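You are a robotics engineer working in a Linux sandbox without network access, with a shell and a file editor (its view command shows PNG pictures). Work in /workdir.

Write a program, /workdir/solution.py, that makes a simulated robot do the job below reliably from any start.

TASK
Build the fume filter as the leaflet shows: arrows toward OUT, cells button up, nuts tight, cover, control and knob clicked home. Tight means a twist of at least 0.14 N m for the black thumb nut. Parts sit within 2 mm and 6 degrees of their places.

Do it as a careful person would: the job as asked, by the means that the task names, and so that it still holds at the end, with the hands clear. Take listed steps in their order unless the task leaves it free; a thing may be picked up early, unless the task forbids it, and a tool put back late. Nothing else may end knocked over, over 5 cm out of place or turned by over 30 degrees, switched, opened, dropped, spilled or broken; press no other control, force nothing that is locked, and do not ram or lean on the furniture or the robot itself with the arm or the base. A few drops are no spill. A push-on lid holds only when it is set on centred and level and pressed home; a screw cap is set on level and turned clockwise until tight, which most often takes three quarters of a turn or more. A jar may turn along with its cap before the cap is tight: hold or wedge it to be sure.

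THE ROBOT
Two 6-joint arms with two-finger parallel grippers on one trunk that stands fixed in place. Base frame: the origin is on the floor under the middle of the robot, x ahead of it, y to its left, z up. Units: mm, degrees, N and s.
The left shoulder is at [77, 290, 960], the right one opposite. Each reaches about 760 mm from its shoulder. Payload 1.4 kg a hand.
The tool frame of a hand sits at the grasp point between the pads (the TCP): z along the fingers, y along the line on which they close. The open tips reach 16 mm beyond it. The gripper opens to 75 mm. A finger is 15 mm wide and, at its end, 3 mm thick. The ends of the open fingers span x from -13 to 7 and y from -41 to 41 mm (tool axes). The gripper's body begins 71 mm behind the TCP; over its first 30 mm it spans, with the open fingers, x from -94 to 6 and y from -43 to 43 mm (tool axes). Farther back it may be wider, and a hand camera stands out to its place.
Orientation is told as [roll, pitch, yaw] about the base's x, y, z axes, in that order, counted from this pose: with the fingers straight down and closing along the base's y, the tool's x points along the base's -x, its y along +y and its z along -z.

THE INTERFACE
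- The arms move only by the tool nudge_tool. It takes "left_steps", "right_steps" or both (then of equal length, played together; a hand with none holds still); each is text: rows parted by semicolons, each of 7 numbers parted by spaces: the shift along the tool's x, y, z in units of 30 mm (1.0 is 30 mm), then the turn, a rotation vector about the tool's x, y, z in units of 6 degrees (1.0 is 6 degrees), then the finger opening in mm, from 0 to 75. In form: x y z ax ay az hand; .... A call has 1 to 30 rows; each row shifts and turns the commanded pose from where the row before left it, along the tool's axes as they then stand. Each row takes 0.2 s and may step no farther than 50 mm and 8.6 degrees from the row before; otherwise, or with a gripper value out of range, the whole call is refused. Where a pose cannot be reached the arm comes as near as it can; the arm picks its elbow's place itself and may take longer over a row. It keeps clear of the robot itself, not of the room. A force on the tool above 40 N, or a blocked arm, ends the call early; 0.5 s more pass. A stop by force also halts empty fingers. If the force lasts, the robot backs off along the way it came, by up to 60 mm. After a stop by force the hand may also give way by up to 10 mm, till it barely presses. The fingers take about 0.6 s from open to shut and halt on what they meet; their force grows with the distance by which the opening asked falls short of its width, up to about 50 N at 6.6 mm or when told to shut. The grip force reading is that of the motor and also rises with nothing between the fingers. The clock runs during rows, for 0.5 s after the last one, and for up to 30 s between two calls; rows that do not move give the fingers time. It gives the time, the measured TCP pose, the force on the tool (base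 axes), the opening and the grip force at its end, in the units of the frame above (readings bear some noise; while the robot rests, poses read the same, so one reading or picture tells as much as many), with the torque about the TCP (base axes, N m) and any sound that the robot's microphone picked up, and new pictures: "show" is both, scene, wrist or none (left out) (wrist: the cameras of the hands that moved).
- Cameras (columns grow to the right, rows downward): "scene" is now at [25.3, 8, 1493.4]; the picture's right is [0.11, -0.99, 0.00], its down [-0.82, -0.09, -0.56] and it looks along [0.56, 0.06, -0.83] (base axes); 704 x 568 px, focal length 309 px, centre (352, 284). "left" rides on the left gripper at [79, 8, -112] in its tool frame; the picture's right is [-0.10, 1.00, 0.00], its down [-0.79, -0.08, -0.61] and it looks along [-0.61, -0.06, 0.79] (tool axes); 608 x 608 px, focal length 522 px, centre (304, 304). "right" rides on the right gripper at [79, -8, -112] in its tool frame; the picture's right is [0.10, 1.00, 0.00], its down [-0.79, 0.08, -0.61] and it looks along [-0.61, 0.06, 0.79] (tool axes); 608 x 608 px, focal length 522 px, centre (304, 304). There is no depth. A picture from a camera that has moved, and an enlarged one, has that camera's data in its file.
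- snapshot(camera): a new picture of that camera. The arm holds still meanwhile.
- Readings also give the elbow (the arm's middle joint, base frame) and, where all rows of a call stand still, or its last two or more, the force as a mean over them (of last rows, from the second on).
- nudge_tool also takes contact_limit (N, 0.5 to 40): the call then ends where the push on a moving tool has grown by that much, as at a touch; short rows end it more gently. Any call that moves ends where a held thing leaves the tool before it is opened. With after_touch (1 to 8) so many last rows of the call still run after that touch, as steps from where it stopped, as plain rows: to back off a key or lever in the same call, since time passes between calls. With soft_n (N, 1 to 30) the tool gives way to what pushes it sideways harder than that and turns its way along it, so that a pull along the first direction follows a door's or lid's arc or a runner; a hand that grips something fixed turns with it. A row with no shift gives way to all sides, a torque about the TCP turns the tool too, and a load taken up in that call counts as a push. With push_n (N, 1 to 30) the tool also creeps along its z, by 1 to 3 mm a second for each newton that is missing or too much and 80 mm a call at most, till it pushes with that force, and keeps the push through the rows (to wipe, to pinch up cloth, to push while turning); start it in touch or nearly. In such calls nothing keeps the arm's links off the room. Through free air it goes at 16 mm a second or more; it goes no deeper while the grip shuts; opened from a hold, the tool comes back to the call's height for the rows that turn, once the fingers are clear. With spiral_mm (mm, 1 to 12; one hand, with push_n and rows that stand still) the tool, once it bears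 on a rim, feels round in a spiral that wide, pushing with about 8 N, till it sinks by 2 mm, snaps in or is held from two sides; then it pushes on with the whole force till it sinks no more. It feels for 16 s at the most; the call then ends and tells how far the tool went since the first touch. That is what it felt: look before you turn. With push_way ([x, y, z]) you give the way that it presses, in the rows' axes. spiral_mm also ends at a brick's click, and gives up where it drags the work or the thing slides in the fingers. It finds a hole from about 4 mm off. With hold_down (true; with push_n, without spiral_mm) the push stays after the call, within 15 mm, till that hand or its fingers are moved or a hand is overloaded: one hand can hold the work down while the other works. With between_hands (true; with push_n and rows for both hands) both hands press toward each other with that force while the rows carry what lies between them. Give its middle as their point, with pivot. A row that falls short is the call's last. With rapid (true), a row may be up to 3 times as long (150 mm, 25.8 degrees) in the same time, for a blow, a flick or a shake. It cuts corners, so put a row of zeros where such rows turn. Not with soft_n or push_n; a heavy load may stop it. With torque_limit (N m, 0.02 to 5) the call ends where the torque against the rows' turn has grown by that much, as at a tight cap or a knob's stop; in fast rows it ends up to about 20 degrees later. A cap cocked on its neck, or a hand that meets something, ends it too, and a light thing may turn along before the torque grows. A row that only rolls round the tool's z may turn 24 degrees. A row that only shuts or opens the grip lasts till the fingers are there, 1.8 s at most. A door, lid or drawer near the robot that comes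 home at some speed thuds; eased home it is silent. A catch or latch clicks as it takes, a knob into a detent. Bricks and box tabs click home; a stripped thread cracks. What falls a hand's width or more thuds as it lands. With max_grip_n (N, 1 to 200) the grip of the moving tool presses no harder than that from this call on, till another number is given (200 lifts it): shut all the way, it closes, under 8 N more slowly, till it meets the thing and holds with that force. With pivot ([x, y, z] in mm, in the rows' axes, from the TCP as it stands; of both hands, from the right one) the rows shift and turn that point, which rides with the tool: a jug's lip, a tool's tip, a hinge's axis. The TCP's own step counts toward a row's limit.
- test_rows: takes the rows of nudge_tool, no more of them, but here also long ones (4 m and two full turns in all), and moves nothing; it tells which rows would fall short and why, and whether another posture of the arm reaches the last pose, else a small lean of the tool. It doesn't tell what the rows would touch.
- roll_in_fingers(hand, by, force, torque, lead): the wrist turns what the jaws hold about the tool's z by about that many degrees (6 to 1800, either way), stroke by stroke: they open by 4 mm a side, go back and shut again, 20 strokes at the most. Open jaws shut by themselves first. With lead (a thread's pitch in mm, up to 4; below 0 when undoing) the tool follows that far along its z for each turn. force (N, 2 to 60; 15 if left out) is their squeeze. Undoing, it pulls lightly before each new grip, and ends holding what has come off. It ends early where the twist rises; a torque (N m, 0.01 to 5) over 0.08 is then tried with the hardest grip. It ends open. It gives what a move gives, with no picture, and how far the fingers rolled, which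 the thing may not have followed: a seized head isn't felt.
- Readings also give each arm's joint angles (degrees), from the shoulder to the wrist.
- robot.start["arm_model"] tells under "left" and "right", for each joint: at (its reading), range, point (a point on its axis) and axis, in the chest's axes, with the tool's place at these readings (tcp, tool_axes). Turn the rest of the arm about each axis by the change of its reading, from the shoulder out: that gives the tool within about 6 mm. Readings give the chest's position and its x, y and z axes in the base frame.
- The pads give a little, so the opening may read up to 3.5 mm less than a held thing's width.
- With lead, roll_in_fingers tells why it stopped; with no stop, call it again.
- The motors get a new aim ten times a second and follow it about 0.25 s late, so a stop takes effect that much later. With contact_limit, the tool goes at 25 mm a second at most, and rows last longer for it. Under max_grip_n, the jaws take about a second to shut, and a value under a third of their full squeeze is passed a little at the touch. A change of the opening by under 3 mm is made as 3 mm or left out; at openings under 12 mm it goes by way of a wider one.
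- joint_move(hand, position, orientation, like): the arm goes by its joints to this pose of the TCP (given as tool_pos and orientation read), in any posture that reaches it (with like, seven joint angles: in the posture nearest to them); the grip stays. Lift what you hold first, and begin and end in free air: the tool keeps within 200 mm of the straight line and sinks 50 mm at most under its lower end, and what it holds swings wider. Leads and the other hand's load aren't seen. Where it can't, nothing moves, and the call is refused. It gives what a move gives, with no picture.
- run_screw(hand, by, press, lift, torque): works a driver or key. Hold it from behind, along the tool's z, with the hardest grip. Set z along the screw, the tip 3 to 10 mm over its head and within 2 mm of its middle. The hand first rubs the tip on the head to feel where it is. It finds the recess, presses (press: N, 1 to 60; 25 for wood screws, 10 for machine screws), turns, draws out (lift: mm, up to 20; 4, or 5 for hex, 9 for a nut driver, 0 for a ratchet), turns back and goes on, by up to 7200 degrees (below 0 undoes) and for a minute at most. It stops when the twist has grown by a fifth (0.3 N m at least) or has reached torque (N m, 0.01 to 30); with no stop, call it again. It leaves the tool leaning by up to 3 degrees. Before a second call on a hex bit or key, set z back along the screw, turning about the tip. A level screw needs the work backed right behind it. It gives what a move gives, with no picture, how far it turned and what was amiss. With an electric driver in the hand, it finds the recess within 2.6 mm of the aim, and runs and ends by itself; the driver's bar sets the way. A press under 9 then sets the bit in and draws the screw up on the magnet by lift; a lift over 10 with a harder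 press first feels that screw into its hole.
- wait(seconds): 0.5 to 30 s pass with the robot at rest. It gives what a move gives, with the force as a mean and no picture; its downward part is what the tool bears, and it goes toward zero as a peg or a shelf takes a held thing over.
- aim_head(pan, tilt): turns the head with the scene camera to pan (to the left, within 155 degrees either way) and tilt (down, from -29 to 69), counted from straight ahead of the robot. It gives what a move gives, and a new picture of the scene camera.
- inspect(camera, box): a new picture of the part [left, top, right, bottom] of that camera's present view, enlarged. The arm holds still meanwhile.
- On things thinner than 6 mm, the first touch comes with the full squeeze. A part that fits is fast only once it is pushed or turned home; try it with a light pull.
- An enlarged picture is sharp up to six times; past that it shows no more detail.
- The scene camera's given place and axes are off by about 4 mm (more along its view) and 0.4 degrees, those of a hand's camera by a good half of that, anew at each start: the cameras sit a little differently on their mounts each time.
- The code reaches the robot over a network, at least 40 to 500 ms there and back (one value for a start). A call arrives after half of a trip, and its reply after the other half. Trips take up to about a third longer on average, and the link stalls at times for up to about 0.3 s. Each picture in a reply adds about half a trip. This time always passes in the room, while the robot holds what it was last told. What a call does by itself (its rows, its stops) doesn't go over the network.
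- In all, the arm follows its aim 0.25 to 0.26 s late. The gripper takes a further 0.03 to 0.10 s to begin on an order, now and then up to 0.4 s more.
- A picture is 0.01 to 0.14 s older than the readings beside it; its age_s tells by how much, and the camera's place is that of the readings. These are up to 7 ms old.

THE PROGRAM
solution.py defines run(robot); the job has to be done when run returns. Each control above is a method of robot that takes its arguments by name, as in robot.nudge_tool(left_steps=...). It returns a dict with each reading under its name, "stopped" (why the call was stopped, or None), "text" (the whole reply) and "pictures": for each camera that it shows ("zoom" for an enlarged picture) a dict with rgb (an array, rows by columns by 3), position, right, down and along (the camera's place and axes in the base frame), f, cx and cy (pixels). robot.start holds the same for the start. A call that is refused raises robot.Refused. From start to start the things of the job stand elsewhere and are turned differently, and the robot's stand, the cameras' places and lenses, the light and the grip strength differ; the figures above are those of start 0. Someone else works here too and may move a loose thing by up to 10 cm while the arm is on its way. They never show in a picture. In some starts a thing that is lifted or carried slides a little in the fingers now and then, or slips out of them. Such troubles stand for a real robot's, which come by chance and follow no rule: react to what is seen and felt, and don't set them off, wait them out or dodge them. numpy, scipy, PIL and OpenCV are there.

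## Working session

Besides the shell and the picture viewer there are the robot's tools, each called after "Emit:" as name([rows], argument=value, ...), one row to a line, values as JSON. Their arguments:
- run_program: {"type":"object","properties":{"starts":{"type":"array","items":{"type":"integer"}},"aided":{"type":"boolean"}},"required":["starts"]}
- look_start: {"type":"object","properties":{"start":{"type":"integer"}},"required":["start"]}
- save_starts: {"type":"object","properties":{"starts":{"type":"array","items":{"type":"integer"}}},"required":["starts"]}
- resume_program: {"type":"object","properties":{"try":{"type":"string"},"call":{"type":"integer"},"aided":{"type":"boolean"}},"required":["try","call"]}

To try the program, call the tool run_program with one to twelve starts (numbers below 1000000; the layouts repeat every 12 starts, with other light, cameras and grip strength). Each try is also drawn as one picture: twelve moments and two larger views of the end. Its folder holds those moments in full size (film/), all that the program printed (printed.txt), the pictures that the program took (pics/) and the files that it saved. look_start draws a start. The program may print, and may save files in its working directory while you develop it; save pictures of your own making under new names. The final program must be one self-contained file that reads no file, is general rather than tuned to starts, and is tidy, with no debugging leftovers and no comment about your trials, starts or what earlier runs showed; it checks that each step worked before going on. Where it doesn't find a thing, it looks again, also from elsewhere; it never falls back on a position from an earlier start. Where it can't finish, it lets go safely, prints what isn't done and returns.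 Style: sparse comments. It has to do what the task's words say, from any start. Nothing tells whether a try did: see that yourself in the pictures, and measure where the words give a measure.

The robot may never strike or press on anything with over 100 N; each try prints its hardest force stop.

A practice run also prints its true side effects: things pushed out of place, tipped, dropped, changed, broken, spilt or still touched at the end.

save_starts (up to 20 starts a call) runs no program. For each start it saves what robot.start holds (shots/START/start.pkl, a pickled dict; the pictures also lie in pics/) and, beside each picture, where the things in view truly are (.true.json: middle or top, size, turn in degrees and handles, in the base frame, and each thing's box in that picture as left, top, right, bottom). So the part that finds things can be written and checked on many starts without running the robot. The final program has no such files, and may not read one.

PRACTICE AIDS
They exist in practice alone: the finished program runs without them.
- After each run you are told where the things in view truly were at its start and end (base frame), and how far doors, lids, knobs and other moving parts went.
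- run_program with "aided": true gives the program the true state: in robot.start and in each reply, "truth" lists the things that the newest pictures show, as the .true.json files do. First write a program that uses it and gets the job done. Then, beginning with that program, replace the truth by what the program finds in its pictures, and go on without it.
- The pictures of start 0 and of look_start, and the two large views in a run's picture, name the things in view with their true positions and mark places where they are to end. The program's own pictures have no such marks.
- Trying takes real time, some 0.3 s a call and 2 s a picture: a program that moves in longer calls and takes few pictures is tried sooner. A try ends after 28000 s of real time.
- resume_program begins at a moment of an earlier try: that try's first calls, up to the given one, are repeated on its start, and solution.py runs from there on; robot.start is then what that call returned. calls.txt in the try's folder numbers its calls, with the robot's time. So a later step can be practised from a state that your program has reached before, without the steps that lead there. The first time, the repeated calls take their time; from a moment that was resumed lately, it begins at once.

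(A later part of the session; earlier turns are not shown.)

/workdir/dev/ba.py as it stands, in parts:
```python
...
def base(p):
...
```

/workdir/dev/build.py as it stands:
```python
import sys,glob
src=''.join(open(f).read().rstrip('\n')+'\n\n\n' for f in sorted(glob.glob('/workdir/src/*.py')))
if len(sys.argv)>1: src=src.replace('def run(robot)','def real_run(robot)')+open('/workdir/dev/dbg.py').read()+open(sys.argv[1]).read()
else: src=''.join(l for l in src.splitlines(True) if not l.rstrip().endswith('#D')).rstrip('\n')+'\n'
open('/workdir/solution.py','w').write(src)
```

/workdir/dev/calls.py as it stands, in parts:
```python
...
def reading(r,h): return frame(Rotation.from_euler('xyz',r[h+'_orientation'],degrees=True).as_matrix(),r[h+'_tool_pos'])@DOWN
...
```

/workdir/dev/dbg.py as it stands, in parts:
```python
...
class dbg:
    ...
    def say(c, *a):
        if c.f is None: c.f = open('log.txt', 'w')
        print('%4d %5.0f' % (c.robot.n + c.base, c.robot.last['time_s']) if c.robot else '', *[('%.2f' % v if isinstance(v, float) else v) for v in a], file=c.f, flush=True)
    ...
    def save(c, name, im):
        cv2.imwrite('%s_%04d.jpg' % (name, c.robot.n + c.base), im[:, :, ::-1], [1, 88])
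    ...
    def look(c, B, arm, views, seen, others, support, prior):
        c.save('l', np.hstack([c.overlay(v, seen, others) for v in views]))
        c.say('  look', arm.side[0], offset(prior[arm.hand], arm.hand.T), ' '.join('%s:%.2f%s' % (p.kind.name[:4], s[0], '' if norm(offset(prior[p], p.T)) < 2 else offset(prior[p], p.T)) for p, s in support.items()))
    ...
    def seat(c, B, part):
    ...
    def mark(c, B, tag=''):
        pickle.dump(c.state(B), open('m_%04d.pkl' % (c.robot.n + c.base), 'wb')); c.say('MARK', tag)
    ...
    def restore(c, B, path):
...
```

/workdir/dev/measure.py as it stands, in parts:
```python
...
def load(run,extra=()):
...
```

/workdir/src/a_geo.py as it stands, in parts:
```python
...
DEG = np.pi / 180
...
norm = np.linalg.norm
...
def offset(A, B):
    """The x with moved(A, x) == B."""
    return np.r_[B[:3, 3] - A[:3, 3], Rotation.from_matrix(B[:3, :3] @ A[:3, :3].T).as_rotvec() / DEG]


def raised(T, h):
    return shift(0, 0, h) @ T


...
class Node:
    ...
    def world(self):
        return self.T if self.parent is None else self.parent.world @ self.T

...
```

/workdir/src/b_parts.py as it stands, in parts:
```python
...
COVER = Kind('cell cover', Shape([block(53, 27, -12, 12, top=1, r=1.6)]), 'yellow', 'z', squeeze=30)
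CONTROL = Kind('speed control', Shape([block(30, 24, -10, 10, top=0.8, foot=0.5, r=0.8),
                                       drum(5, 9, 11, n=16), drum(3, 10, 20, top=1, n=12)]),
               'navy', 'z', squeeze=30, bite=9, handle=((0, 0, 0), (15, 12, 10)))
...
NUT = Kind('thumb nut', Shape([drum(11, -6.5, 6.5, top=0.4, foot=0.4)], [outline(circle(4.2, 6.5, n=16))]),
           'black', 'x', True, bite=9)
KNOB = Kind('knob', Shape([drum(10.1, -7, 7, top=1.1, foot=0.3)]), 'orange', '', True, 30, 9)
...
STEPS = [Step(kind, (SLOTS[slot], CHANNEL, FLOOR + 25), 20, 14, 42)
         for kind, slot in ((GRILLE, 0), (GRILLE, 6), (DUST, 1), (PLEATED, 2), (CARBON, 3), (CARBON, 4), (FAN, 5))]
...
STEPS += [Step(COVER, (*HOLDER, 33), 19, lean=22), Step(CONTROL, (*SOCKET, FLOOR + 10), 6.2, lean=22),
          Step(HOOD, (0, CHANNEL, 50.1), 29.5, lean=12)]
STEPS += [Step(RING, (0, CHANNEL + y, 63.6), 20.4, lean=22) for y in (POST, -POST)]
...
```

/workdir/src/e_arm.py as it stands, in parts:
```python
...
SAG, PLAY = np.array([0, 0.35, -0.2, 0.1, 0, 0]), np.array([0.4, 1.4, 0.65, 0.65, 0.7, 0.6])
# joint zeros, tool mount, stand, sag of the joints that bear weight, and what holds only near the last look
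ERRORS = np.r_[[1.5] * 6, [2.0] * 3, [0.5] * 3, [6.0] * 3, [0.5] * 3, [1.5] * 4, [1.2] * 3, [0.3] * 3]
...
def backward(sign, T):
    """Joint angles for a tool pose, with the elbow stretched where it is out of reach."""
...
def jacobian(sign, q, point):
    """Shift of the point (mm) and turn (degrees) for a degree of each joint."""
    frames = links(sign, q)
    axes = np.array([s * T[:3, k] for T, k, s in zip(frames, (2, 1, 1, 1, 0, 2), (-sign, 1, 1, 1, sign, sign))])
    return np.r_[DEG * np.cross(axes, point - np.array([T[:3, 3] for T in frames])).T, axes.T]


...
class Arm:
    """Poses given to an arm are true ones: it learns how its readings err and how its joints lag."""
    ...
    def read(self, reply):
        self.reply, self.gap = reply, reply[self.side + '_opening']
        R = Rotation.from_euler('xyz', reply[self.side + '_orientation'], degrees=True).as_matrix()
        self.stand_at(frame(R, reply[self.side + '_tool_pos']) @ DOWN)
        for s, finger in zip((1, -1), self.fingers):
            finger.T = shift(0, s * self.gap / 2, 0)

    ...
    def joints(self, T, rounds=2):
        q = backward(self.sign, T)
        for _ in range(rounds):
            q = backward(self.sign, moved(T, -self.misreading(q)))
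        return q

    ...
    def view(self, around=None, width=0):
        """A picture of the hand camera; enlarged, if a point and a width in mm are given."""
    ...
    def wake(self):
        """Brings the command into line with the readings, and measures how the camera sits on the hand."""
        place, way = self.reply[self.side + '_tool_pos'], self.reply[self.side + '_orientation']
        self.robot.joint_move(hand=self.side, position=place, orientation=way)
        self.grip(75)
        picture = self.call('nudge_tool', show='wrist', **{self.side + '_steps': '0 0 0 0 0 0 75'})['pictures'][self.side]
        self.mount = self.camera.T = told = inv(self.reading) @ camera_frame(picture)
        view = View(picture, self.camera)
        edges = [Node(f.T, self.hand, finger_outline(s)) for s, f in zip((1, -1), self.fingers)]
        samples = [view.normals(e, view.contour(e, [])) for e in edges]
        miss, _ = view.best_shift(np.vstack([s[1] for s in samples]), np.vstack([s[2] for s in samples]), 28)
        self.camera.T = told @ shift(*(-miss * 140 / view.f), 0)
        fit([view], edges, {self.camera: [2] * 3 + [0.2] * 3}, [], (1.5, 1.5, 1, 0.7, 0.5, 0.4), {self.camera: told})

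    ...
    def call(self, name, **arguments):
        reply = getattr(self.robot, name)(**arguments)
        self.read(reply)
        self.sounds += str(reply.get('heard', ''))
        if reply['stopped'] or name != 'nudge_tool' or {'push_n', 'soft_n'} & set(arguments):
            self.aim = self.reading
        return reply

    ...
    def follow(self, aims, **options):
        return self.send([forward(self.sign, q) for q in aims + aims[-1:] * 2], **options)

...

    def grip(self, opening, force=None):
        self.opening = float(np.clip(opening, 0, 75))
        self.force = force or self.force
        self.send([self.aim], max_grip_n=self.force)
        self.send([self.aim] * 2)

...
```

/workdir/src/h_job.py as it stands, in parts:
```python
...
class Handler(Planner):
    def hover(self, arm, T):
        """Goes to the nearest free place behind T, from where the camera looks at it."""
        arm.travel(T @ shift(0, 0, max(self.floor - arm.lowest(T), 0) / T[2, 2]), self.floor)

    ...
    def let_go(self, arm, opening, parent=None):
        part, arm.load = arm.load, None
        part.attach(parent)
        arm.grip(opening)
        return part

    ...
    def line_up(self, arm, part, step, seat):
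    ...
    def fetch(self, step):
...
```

```bash
cd /workdir && python - <<'EOF'
s=open('src/e_arm.py').read()
s=s.replace('''    def grip(self, opening, force=None):''','''    def sink(self, h):
        """Carries a descent on by h, with the joints lagging as they do now."""
        n = int(abs(h) / 8) + 1
        lead = backward(self.sign, self.aim) - self.q
        return self.follow([self.joints(raised(self.hand.T, -h * (k + 1) / n)) + lead for k in range(n)])

    def bear(self, q, point, force):
        """Presses straight down at the point, from the joint angles q."""
        torque = -force * jacobian(self.sign, q, point - self.hand.T[:3, 3] + self.reading[:3, 3])[2]
        start, end = backward(self.sign, self.aim), q + torque / STIFFNESS - SAG + PLAY * np.tanh(torque / STIFFNESS)
        return self.follow([start + (end - start) * k / 3 for k in (1, 2, 3)])

    def seek(self, width, force=8):
        """Feels round for the hole that the load belongs in."""
        self.call('nudge_tool', push_n=force, spiral_mm=width, push_way=(-self.hand.T[2, :3]).tolist(),
                  **{self.side + '_steps': f'0 0 0 0 0 0 {self.opening}'})
        self.relax()

    def relax(self):
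        """Brings the command into line with the readings."""
        self.call('joint_move', hand=self.side, position=self.reply[self.side + '_tool_pos'],
                  orientation=self.reply[self.side + '_orientation'])

    def grip(self, opening, force=None):''')
s=s.replace('''        """Brings the command into line with the readings, and measures how the camera sits on the hand."""
        place, way = self.reply[self.side + '_tool_pos'], self.reply[self.side + '_orientation']
        self.robot.joint_move(hand=self.side, position=place, orientation=way)
''','''        """Measures how the camera sits on the hand."""
        self.relax()
''')
s=s.replace('''        if reply['stopped'] or name != 'nudge_tool' or {'push_n', 'soft_n'} & set(arguments):
''','''        if reply['stopped'] or name == 'joint_move':
''')
s=s.replace('''# joint zeros''','''STIFFNESS = np.array([80, 80, 80, 10, 10, 10]) * 1000 * DEG ** 2
# joint zeros''')
open('src/e_arm.py','w').write(s)
EOF
cat > dev/x3.py <<'EOF'
def insert(B, part, arm, st, seat, width, top):
    def h(): return offset(B.base.world @ seat, part.world)
    def rep(t): dbg.say('   ' + t, h(), backward(arm.sign, arm.aim) - arm.q, arm.reply.get(arm.side + '_mean force'))
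    rep('start')
    for k in range(12):
        z = h()[2]; arm.sink(5); rep('sink')
        if h()[2] > z - 2: break
    if h()[2] > st.entry - 2.5:
        arm.seek(3); rep('seek')
    z = h()
    for f in range(5, top + 1, 5):
        arm.bear(arm.q, part.world[:3, 3], f); rep('press %d' % f)
        if norm(h()[:2] - z[:2]) > 4 or arm.sounds: break
    arm.sounds = ''
    B.look(arm, part, part.world[:3, 3]); rep('look')
    arm.bear(arm.q, part.world[:3, 3], 0); rep('relieve')
    B.let_go(arm, width + 6, B.base); rep('open')
    part.seat = seat
    B.hover(arm, arm.hand.T)
    B.look(arm, B.base)
    dbg.seat(B, part); dbg.mark(B)
def go(robot):
    B=Handler(robot); dbg.restore(B, '/workdir/runs/021_start0/m_0152.pkl')
    arm = B.arms[1]; insert(B, arm.load, arm, STEPS[9], STEPS[9].seat, 27, 30)
    for st in (STEPS[10], STEPS[16]):
        part, plan = B.fetch(st)
        B.line_up(plan.arm, part, st, plan.seat); dbg.mark(B, 'lined')
        insert(B, part, plan.arm, st, plan.seat, plan.grasp.width, 30)
EOF
python dev/build.py dev/x3.py; cat > dev/log.sh <<'EOF'
#!/bin/bash
# usage: log.sh [run-suffix] [from-call] [grep -v pattern]
d=$(ls -d /workdir/runs/*${1} | tail -1); echo $d
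awk -v a=${2:-0} '$1+0>=a || $1+0==0' $d/log.txt | grep -Ev "${3:-  look}" | cut -c1-${W:-170}
EOF
chmod +x dev/log.sh
```

```text
(no output)
```

Emit:
resume_program(try="021_start0", call=152, aided=true)

```text
start 0: the program ran to its end; ended at 383 s after 30 calls; force stops 0; side effects: fume speed is still touched; picture: runs/024_start0/film.png
truly, at the start (base frame, mm): filter base middle [560.0, -7.0, 780.0], turned -68.0 degrees; filter grille middle [443.0, 383.0, 765.0], turned -81.0 degrees; dust filter middle [397.0, 202.0, 765.0], turned -67.0 degrees; pleated filter middle [569.0, 238.0, 765.0], turned -84.0 degrees; carbon cartridge middle [483.0, 264.0, 765.0], turned -98.0 degrees; carbon cartridge middle [561.0, 144.0, 765.0], turned -89.0 degrees; filter fan middle [566.0, 301.0, 765.0], turned -94.0 degrees; filter grille middle [691.0, 122.0, 765.0], turned -123.0 degrees; filter hood middle [627.0, -223.0, 764.0], turned -95.0 degrees; damper ring middle [512.0, -137.0, 744.0], turned -92.0 degrees; battery cell middle [508.0, 199.0, 758.0], turned -125.0 degrees; damper ring middle [515.0, -175.0, 744.0], turned -91.0 degrees; battery cell middle [376.0, 69.0, 758.0], turned -62.0 degrees; black thumb nut middle [442.0, -256.0, 747.0], turned -81.0 degrees; black thumb nut middle [557.0, -337.0, 747.0], turned -113.0 degrees; cell cover middle [431.0, -197.0, 752.0], turned -59.0 degrees
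truly, at the end (base frame, mm): filter base middle [428.0, -44.0, 780.0], turned -135.0 degrees; filter grille middle [443.0, 383.0, 765.0], turned -81.0 degrees; dust filter middle [397.0, 202.0, 765.0], turned -67.0 degrees; pleated filter middle [569.0, 238.0, 765.0], turned -84.0 degrees; carbon cartridge middle [483.0, 264.0, 765.0], turned -98.0 degrees; carbon cartridge middle [561.0, 144.0, 765.0], turned -89.0 degrees; filter fan middle [566.0, 301.0, 765.0], turned -94.0 degrees; filter grille middle [691.0, 122.0, 765.0], turned -123.0 degrees; filter hood middle [627.0, -223.0, 764.0], turned -95.0 degrees; battery cell middle [438.0, 22.0, 770.0], turned -136.0 degrees; battery cell middle [416.0, 10.0, 764.0], turned -15.0 degrees; black thumb nut middle [442.0, -256.0, 747.0], turned -81.0 degrees; cell cover middle [428.0, 15.0, 791.0], turned 47.0 degrees; speed control middle [350.0, -48.0, 870.0], turned -136.0 degrees; scrap tray middle [605.0, 600.0, 754.0], turned -90.0 degrees
  ~~~~~~~~~^^^^^^^^^^^^^^^^^^^^^^^^^^^^^^^
  File "solution.py", line 1309, in line_up
    self.look(arm, part)
    ~~~~~~~~~^^^^^^^^^^^
  File "solution.py", line 990, in look
    raise Changed(f'the {target.kind.name} is not where it was')
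<run_path>.Changed: the speed control is not where it was
```

```bash
cd /workdir && dev/log.sh
```

```text
/workdir/runs/024_start0
 152   322    start [ 0.8  0.7 22.7 -0.1  0.   0.1] [-0.4  1.2  1.  -0.7 -0.5 -0.4] None
 153   323    sink [ 1.6 -2.6 17.3 -0.4  0.2 -0.3] [-0.1  1.2  0.9 -0.9 -0.7 -0.4] [-0.9, -0.34, 1.48]
 154   324    sink [ 3.4 -2.2 16.5 -0.1 -0.1 -0.2] [ 0.   1.5  1.2 -1.2 -0.6 -0.2] [-0.54, -0.32, 3.36]
 155   342    > nudge_tool the right tool went since the first touch: [0.9, 0.8, -1.2]
 156   343    seek [ 4.   0.7 16.2  3.4 -1.   0.1] [0. 0. 0. 0. 0. 0.] None
 157   344    press 5 [ 3.7 -0.  14.5  3.2 -0.9  0.1] [ 0.   2.5  1.5  0.9  0.6 -0.1] [-0.2, -0.07, 7.52]
 158   346    press 10 [ 3.6 -0.3 13.3  3.  -0.9  0.2] [-0.   4.3  2.7  1.5  1.2 -0.2] [2.96, 2.22, 14.11]
 159   347    press 15 [ 2.9 -0.3 12.2  2.9 -0.9  0.3] [-0.1  6.   3.5  2.1  1.6 -0.4] [2.02, 1.69, 18.74]
 160   349    press 20 [ 1.3 -2.   9.3  2.6 -0.8  0.2] [-0.   7.7  3.9  2.9  2.  -0.5] [1.19, 2.14, 23.05]
 161   351    press 25 [ 0.2 -3.5  4.9  2.3 -0.5  0.2] [ 0.   9.   5.   3.2  2.5 -0.6] [-0.14, 0.43, 27.16]
 164   353    relieve [ 7.4  3.  27.2  2.2  0.9  0.3] [-0.1  0.8  0.4  0.2  0.3 -0.1] [0.09, -0.53, 4.34]
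 166   355    open [ 7.4  3.  27.2  2.2  0.9  0.3] [-0.1  0.8  0.5  0.1  0.2 -0.1] [-3.96, -3.55, 0.48]
 169   358 SEAT cell cover [-42. -47.  33.] [-0.   2.3 -0.2 -0.4  0.1  1. ] true [-41.7 -41.7  51. ] yaw 182.00 tilt 3 [779.0, 804.0] real 45
 169   358 MARK 
 169   358 fetch speed control [ 439.9 -337.2  744.8] right 3.05 0.00
 176   372   settle [-2.2 -1.4 -2.4] 0.94 [-0.2  0.2  0.6 -0.4  0.  -0.3] [ -6.  29. 118.  15.  84.  -9.]
 177   374  take speed control [-0.6  1.4  4.9 -0.2  0.3 -0.4]
 179   376  gap 23.40 24.00 29.60
 182   382 Traceback (most recent call last):
  File "solution.py", line 1436, in run
    try: go(robot)
         ~~^^^^^^^
  File "solution.py", line 1465, in go
    B.line_up(plan.arm, part, st, plan.seat); dbg.mark(B, 'lined')
    ~~~~~~~~~^^^^^^^^^^^^^^^^^^^^^^^^^^^^^^^
  File "solution.py", line 1309, in line_up
    self.look(arm, part)
    ~~~~~~~~~^^^^^^^^^^^
  File "solution.py", line 990, in look
    raise Changed(f'the {target.kind.name} is not where it was')
<run_path>.Changed: the speed control is not where it was
```

```bash
cd /workdir && W=250 dev/log.sh 024_start0 180 xxx | head -3; python - <<'EOF'
import cv2,numpy as np,glob
f=sorted(glob.glob('/workdir/runs/024_start0/l_*.jpg')); print(f)
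cv2.imwrite('/tmp/m.jpg',np.hstack([cv2.imread(f[-1]),cv2.imread(f[1])]))
EOF
sed -n 148,156p runs/024_start0/calls.txt; sed -n 148,156p runs/021_start0/calls.txt; head -3 runs/024_start0/calls.txt
```

```text
/workdir/runs/024_start0
 182   382   look r [ 1.5  2.   4.8  0.3 -0.3  0.1] base:0.55[-1.8 -1.5  0.   0.  -0.   0.1] cell:0.93 plea:0.85 dust:0.91 carb:0.80 spee:0.19[-4.  -0.3  3.5  0.  -3.3 -0.6] gril:0.74
 182   382 Traceback (most recent call last):
['/workdir/runs/024_start0/l_0162.jpg', '/workdir/runs/024_start0/l_0163.jpg', '/workdir/runs/024_start0/l_0169.jpg', '/workdir/runs/024_start0/l_0172.jpg', '/workdir/runs/024_start0/l_0174.jpg', '/workdir/runs/024_start0/l_0182.jpg']
148 317.8 s nudge_tool
149 319.2 s nudge_tool
150 322.5 s nudge_tool
151 322.6 s snapshot
152 321.6 s inspect
153 323.1 s nudge_tool
154 324.3 s nudge_tool
155 341.7 s nudge_tool
156 342.6 s joint_move
148 317.8 s nudge_tool
149 319.2 s nudge_tool
150 322.5 s nudge_tool
151 322.6 s snapshot
152 323.0 s inspect
153 342.1 s nudge_tool
154 342.2 s snapshot
155 342.6 s inspect
156 343.7 s nudge_tool
1 0.8 s joint_move
2 1.6 s nudge_tool
3 2.7 s nudge_tool
```

View /tmp/m.jpg

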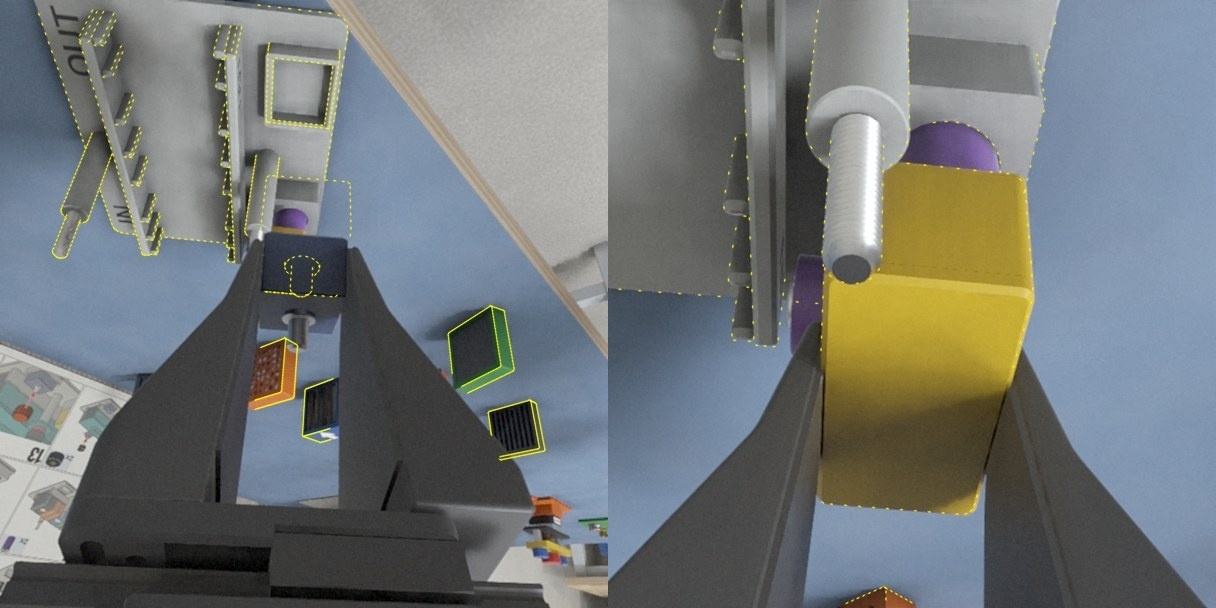

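```bash
cd /workdir && W=250 dev/log.sh 024_start0 170 xxx | head -5; python - <<'EOF'
import cv2,numpy as np,glob
cv2.imwrite('/tmp/m.jpg',np.hstack([cv2.imread('/workdir/runs/024_start0/l_0174.jpg'),cv2.imread('/workdir/runs/021_start0/l_0178.jpg')]))
import pickle
C=pickle.load(open('/workdir/runs/024_start0/calls.pkl','rb'))
for i in range(174,183):
    n,kw,r=C[i-153]; s='right'
    print(i,n,r.get(s+'_tool_pos'),r.get(s+'_orientation'),r.get(s+'_mean force'),r.get(s+'_opening'),[(t['centre'],t['tilt'],t['yaw']) for t in r.get('truth',[]) if t['name']=='speed control'])
EOF
```

```text
/workdir/runs/024_start0
 172   364   look r [ 2.7 -3.7  6.6  0.2  0.5 -0.3] hood:0.65 knob:0.78 damp:0.06 damp:0.81 spee:0.75[-1.4  2.5 -0.  -0.   0.   1.5] thum:0.91 thum:0.82
 174   366   look r [-0.2 -1.1  0.5  0.2  0.5 -0.1] hood:0.64 knob:0.84 damp:0.89 damp:0.85 spee:0.79 thum:0.89 thum:0.84
 176   372   settle [-2.2 -1.4 -2.4] 0.94 [-0.2  0.2  0.6 -0.4  0.  -0.3] [ -6.  29. 118.  15.  84.  -9.]
 177   374  take speed control [-0.6  1.4  4.9 -0.2  0.3 -0.4]
174 snapshot None None None None [([434.0, -330.0, 755.0], 0, -176.0)]
175 nudge_tool [433.3, -330.8, 852.7] [2.0, -20.3, 3.6] [-4.12, -0.34, -0.06] 41.5 [([434.0, -330.0, 755.0], 0, -176.0)]
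176 nudge_tool [421.3, -330.1, 774.7] [2.9, -18.4, 3.5] [0.17, 0.77, 2.17] 41.5 [([434.0, -330.0, 755.0], 0, -176.0)]
177 nudge_tool [418.8, -326.8, 756.4] [2.9, -17.7, 3.0] [-1.25, -0.92, 6.66] 41.5 [([434.0, -330.0, 755.0], 0, -176.0)]
178 nudge_tool [419.4, -328.8, 756.1] [2.2, -17.8, 3.0] [-2.12, -0.94, 7.51] 23.4 [([434.0, -328.0, 755.0], 0, -177.0)]
179 nudge_tool [419.4, -328.8, 756.1] [2.3, -17.9, 3.0] [-2.24, -0.66, 7.35] 23.4 [([434.0, -328.0, 755.0], 0, -177.0)]
180 nudge_tool [435.9, -330.4, 878.8] [1.5, -21.4, 3.3] [-0.01, -0.36, -2.64] 23.2 [([452.0, -329.0, 869.0], 9, -176.0)]
181 nudge_tool [334.2, -57.6, 881.1] [1.3, -21.0, 42.9] [3.17, 3.14, -0.23] 23.2 [([350.0, -48.0, 870.0], 9, -136.0)]
182 snapshot None None None None [([350.0, -48.0, 870.0], 9, -136.0)]
```

View /tmp/m.jpg

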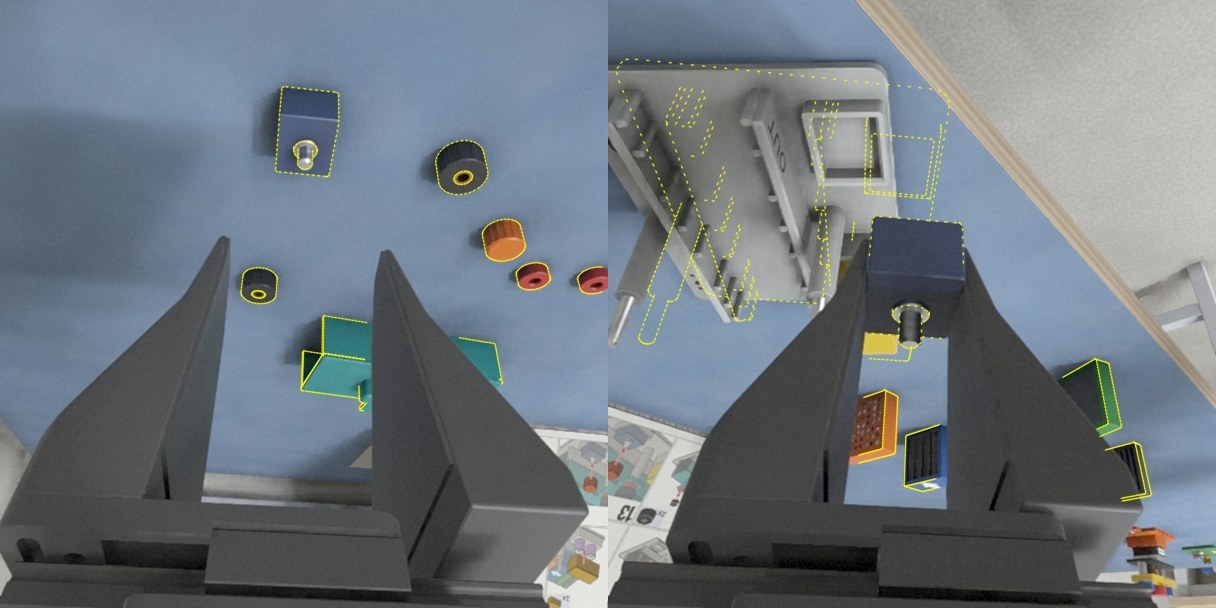

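```bash
cd /workdir
sed -i 's/29.5, lean=12)/29.5, lean=38)/' src/b_parts.py && cat > dev/x3.py <<'EOF'
def insert(B, part, arm, st, seat, width, top):
    def h(): return offset(B.base.world @ seat, part.world)
    def rep(t): dbg.say('   ' + t, h(), backward(arm.sign, arm.aim) - arm.q, arm.reply.get(arm.side + '_mean force'))
    rep('start')
    for k in range(12):
        z = h()[2]; arm.sink(6); rep('sink')
        if h()[2] > z - 2: break
    if h()[2] > st.entry - 2.5 and st.kind is not NUT:
        arm.seek(3); rep('seek')
    z = h()
    for f in range(5, top + 1, 5):
        arm.bear(arm.q, part.world[:3, 3], f); rep('press %d' % f)
        if norm(h()[:2] - z[:2]) > 4 or 'click' in arm.sounds: break
    arm.sounds = ''
    arm.bear(arm.q, part.world[:3, 3], 0); rep('relieve')
    B.look(arm, part, part.world[:3, 3]); rep('look')
    part.seat = seat
    dbg.seat(B, part)
    if st.kind is NUT:
        for k in range(4):
            r = arm.call('roll_in_fingers', hand=arm.side, by=1800, torque=0.2, lead=1.0); rep('roll'); dbg.say(arm.q, arm.gap)
            v = arm.view(); dbg.save('l', v.rgb); dbg.seat(B, part)
            if 'twist' in r['text'] and 'no ' not in r['text']: break
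        arm.relax()
    B.let_go(arm, width + 6, B.base); rep('open')
    part.T = seat
    B.hover(arm, arm.hand.T)
    B.look(arm, B.base)
    dbg.seat(B, part); dbg.mark(B)
def go(robot):
    B=Handler(robot); dbg.restore(B, '/workdir/runs/019_start0/m_0054.pkl')
    for st in STEPS[7:14] + STEPS[16:] + STEPS[14:16]:
        part, plan = B.fetch(st)
        B.line_up(plan.arm, part, st, plan.seat); dbg.mark(B, 'lined')
        insert(B, part, plan.arm, st, plan.seat, plan.grasp.width, 30 if st.kind in (COVER, CONTROL, KNOB) else 5)
EOF
python dev/build.py dev/x3.py
```

```text
(no output)
```

Emit:
resume_program(try="019_start0", call=54, aided=true)

```text
start 0: the program ran to its end; ended at 278 s after 92 calls; force stops 0; side effects: none; picture: runs/025_start0/film.png
truly, at the start (base frame, mm): filter base middle [560.0, -7.0, 780.0], turned -68.0 degrees; filter grille middle [443.0, 383.0, 765.0], turned -81.0 degrees; dust filter middle [397.0, 202.0, 765.0], turned -67.0 degrees; pleated filter middle [569.0, 238.0, 765.0], turned -84.0 degrees; carbon cartridge middle [483.0, 264.0, 765.0], turned -98.0 degrees; carbon cartridge middle [561.0, 144.0, 765.0], turned -89.0 degrees; filter fan middle [566.0, 301.0, 765.0], turned -94.0 degrees; filter grille middle [691.0, 122.0, 765.0], turned -123.0 degrees; filter hood middle [627.0, -223.0, 764.0], turned -95.0 degrees; damper ring middle [512.0, -137.0, 744.0], turned -92.0 degrees; battery cell middle [508.0, 199.0, 758.0], turned -125.0 degrees; damper ring middle [515.0, -175.0, 744.0], turned -91.0 degrees; battery cell middle [376.0, 69.0, 758.0], turned -62.0 degrees; black thumb nut middle [442.0, -256.0, 747.0], turned -81.0 degrees; black thumb nut middle [557.0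, -337.0, 747.0], turned -113.0 degrees; cell cover middle [431.0, -197.0, 752.0], turned -59.0 degrees
truly, at the end (base frame, mm): filter base middle [428.0, -43.0, 780.0], turned -136.0 degrees; filter grille middle [443.0, 383.0, 765.0], turned -81.0 degrees; dust filter middle [397.0, 202.0, 765.0], turned -67.0 degrees; pleated filter middle [569.0, 238.0, 765.0], turned -84.0 degrees; carbon cartridge middle [483.0, 264.0, 765.0], turned -98.0 degrees; carbon cartridge middle [561.0, 144.0, 765.0], turned -89.0 degrees; filter fan middle [566.0, 301.0, 765.0], turned -94.0 degrees; filter grille middle [691.0, 122.0, 765.0], turned -123.0 degrees; damper ring middle [512.0, -137.0, 744.0], turned -92.0 degrees; battery cell middle [434.0, 29.0, 764.0], turned -50.0 degrees; damper ring middle [515.0, -175.0, 744.0], turned -91.0 degrees; battery cell middle [416.0, 10.0, 764.0], turned -14.0 degrees; cell cover middle [432.0, -196.0, 752.0], turned -56.0 degrees; leaflet middle [851.0, 35.0, 873.0], turned -91.0 degrees; scrap tray middle [605.0, 600.0, 754.0], turned -90.0 degrees

    ~~~~~~~~~^^^^^^^^^^^^^^^^^^^^^^^^^^^^^^^
  File "solution.py", line 1309, in line_up
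    self.look(arm, part)
    ~~~~~~~~~^^^^^^^^^^^
  File "solution.py", line 990, in look
    raise Changed(f'the {target.kind.name} is not where it was')
<run_path>.Changed: the cell cover is not where it was
```

```bash
cd /workdir && dev/log.sh "" 0 "  look|settle|MARK| take| gap"
```

```text
/workdir/runs/025_start0
  54   100 fetch cell [380.9  64.9 751.8] left 1.16 0.00
  75   147  lined [ 2.3  1.3  0.2 -0.5  0.1  0.4] [2.2 1.2 0.2] in hand [-0.1  0.  18.7]
  80   155  lined [ 0.8  0.4  0.6 -0.3 -0.2  0.4] [0.8 0.3 0.6] in hand [-0.1  0.  18.8]
  80   155    start [ 0.8  0.4 19.6 -0.3 -0.2  0.4] [-0.3  1.6  0.1 -0.2 -0.9 -1. ] [-0.54, -0.14, 1.33]
  81   157    sink [ 0.9  0.2 14.5 -0.3 -0.2  0.4] [-0.3  1.7  0.3 -0.4 -0.9 -1. ] [-0.06, -0.21, 1.98]
  82   158    sink [ 1.   0.2  7.1 -0.2 -0.   0.4] [-0.2  1.3  0.6 -0.5 -0.8 -1. ] [-0.71, -0.33, 2.05]
  83   159    sink [ 1.   0.2  1.3 -0.2 -0.   0.3] [-0.3  1.4  0.6 -0.6 -0.8 -0.9] [-0.54, -0.5, 1.77]
  84   161    sink [ 0.6  0.2 -0.7 -0.3 -0.1  0.3] [-0.3  1.9  0.5 -0.9 -0.8 -0.9] [0.11, -0.2, 4.44]
  85   162    sink [ 0.6  0.2 -1.1 -0.4 -0.   0.2] [-0.2  2.4  0.8 -1.8 -0.6 -0.7] [1.76, -0.84, 6.96]
  86   164    press 5 [ 0.8  0.6 -1.4 -0.2 -0.   0.1] [-0.   2.4  1.6 -1.1  1.4 -0. ] [1.24, -1.32, 8.06]
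  87   165    relieve [ 0.3 -0.1  0.5 -0.4 -0.  -0. ] [-0.  -0.1  0.1 -0.2  0.2  0.1] [1.52, -1.22, 0.79]
  89   165 SEAT cell [-29. -47.  23.] [  28.4   46.9   -3.8 -173.5   46.7   -1.1] true [-29.6 -47.9  24. ] yaw 123.00 tilt 1 [746.0, 781.0] real 43
  91   168    open [ 1.   0.6 -0.6 -0.5 -0.8  0.2] [-0.1 -0.2 -0.3  0.1  0.2  0. ] [3.44, -2.47, -0.21]
  94   172 SEAT cell [-29. -47.  23.] [ 0.   0.5  0.1 -0.  -0.   0. ] true [-28.9 -47.2  24. ] yaw 122.00 tilt 0 [746.0, 781.0] real 47
  94   172 fetch cell [513.7 194.7 751.8] left 1.60 0.00
 118   229  lined [ 0.8  0.5 -0.5  0.   0.4 -0.1] [ 0.7  0.5 -0.5] in hand [-0.9 -0.  15.3]
 118   229    start [ 0.8  0.5 18.5  0.   0.4 -0.1] [ 0.1  1.2  0.8 -0.7 -1.  -0.4] [-0.33, -0.28, 1.58]
 119   231    sink [ 2.  -0.2 14.7 -0.   0.2 -0.1] [ 0.1  1.2  1.3 -1.1 -1.  -0.5] [-0.58, -0.47, 2.13]
 120   232    sink [ 0.7  0.   8.7 -0.2  0.3 -0.1] [ 0.1  1.6  0.7 -0.8 -0.9 -0.5] [-0.29, -0.31, 1.7]
 121   234    sink [ 0.7  0.   1.6 -0.2  0.3 -0.1] [ 0.1  1.4  0.7 -0.7 -0.8 -0.4] [-0.38, -0.06, 2.13]
 122   235    sink [ 0.7 -0.4 -0.7 -0.2  0.3 -0.2] [ 0.   1.6  1.1 -1.4 -0.8 -0.4] [-1.23, 1.1, 4.02]
 123   236    sink [ 0.9 -0.4 -1.1 -0.3  0.3 -0.2] [ 0.1  2.2  1.4 -2.1 -0.7 -0.3] [-0.74, 0.17, 6.41]
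 124   238    press 5 [ 1.1  0.8 -1.5 -0.   0.2 -0.2] [ 0.   2.6  1.2 -1.   1.3 -0. ] [1.58, -1.96, 7.96]
 125   239    relieve [ 1.3  0.1  0.5 -0.3  0.2 -0.2] [ 0.  -0.2  0.4 -0.3  0.2  0. ] [1.07, -1.3, 0.55]
 127   239 SEAT cell [-55. -47.  23.] [  54.    47.    -7.4 -173.6   46.8   -0.3] true [-55.1 -46.9  24. ] yaw 86.00 tilt 0 [746.0, 781.0] real 97
 129   242    open [ 0.8  0.1 -0.2 -0.4  0.5 -0.3] [ 0.  -0.2  0.3 -0.3  0.2  0. ] [2.1, -1.31, 0.08]
 132   246 SEAT cell [-55. -47.  23.] [-0.2  0.4  0.  -0.1 -0.2  0. ] true [-54.3 -47.6  24. ] yaw 86.00 tilt 0 [746.0, 781.0] real 100
 132   246 fetch cell cover [ 436.9 -202.7  746.8] right 2.54 0.00
 144   271    > nudge_tool stopped in row 6 (right hand): the held thing left the tool; the commanded pose is now the measured one
 146   278 Traceback (most recent call last):
  File "solution.py", line 1436, in run
    try: go(robot)
         ~~^^^^^^^
  File "solution.py", line 1472, in go
    B.line_up(plan.arm, part, st, plan.seat); dbg.mark(B, 'lined')
    ~~~~~~~~~^^^^^^^^^^^^^^^^^^^^^^^^^^^^^^^
  File "solution.py", line 1309, in line_up
    self.look(arm, part)
    ~~~~~~~~~^^^^^^^^^^^
  File "solution.py", line 990, in look
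    raise Changed(f'the {target.kind.name} is not where it was')
<run_path>.Changed: the cell cover is not where it was
```

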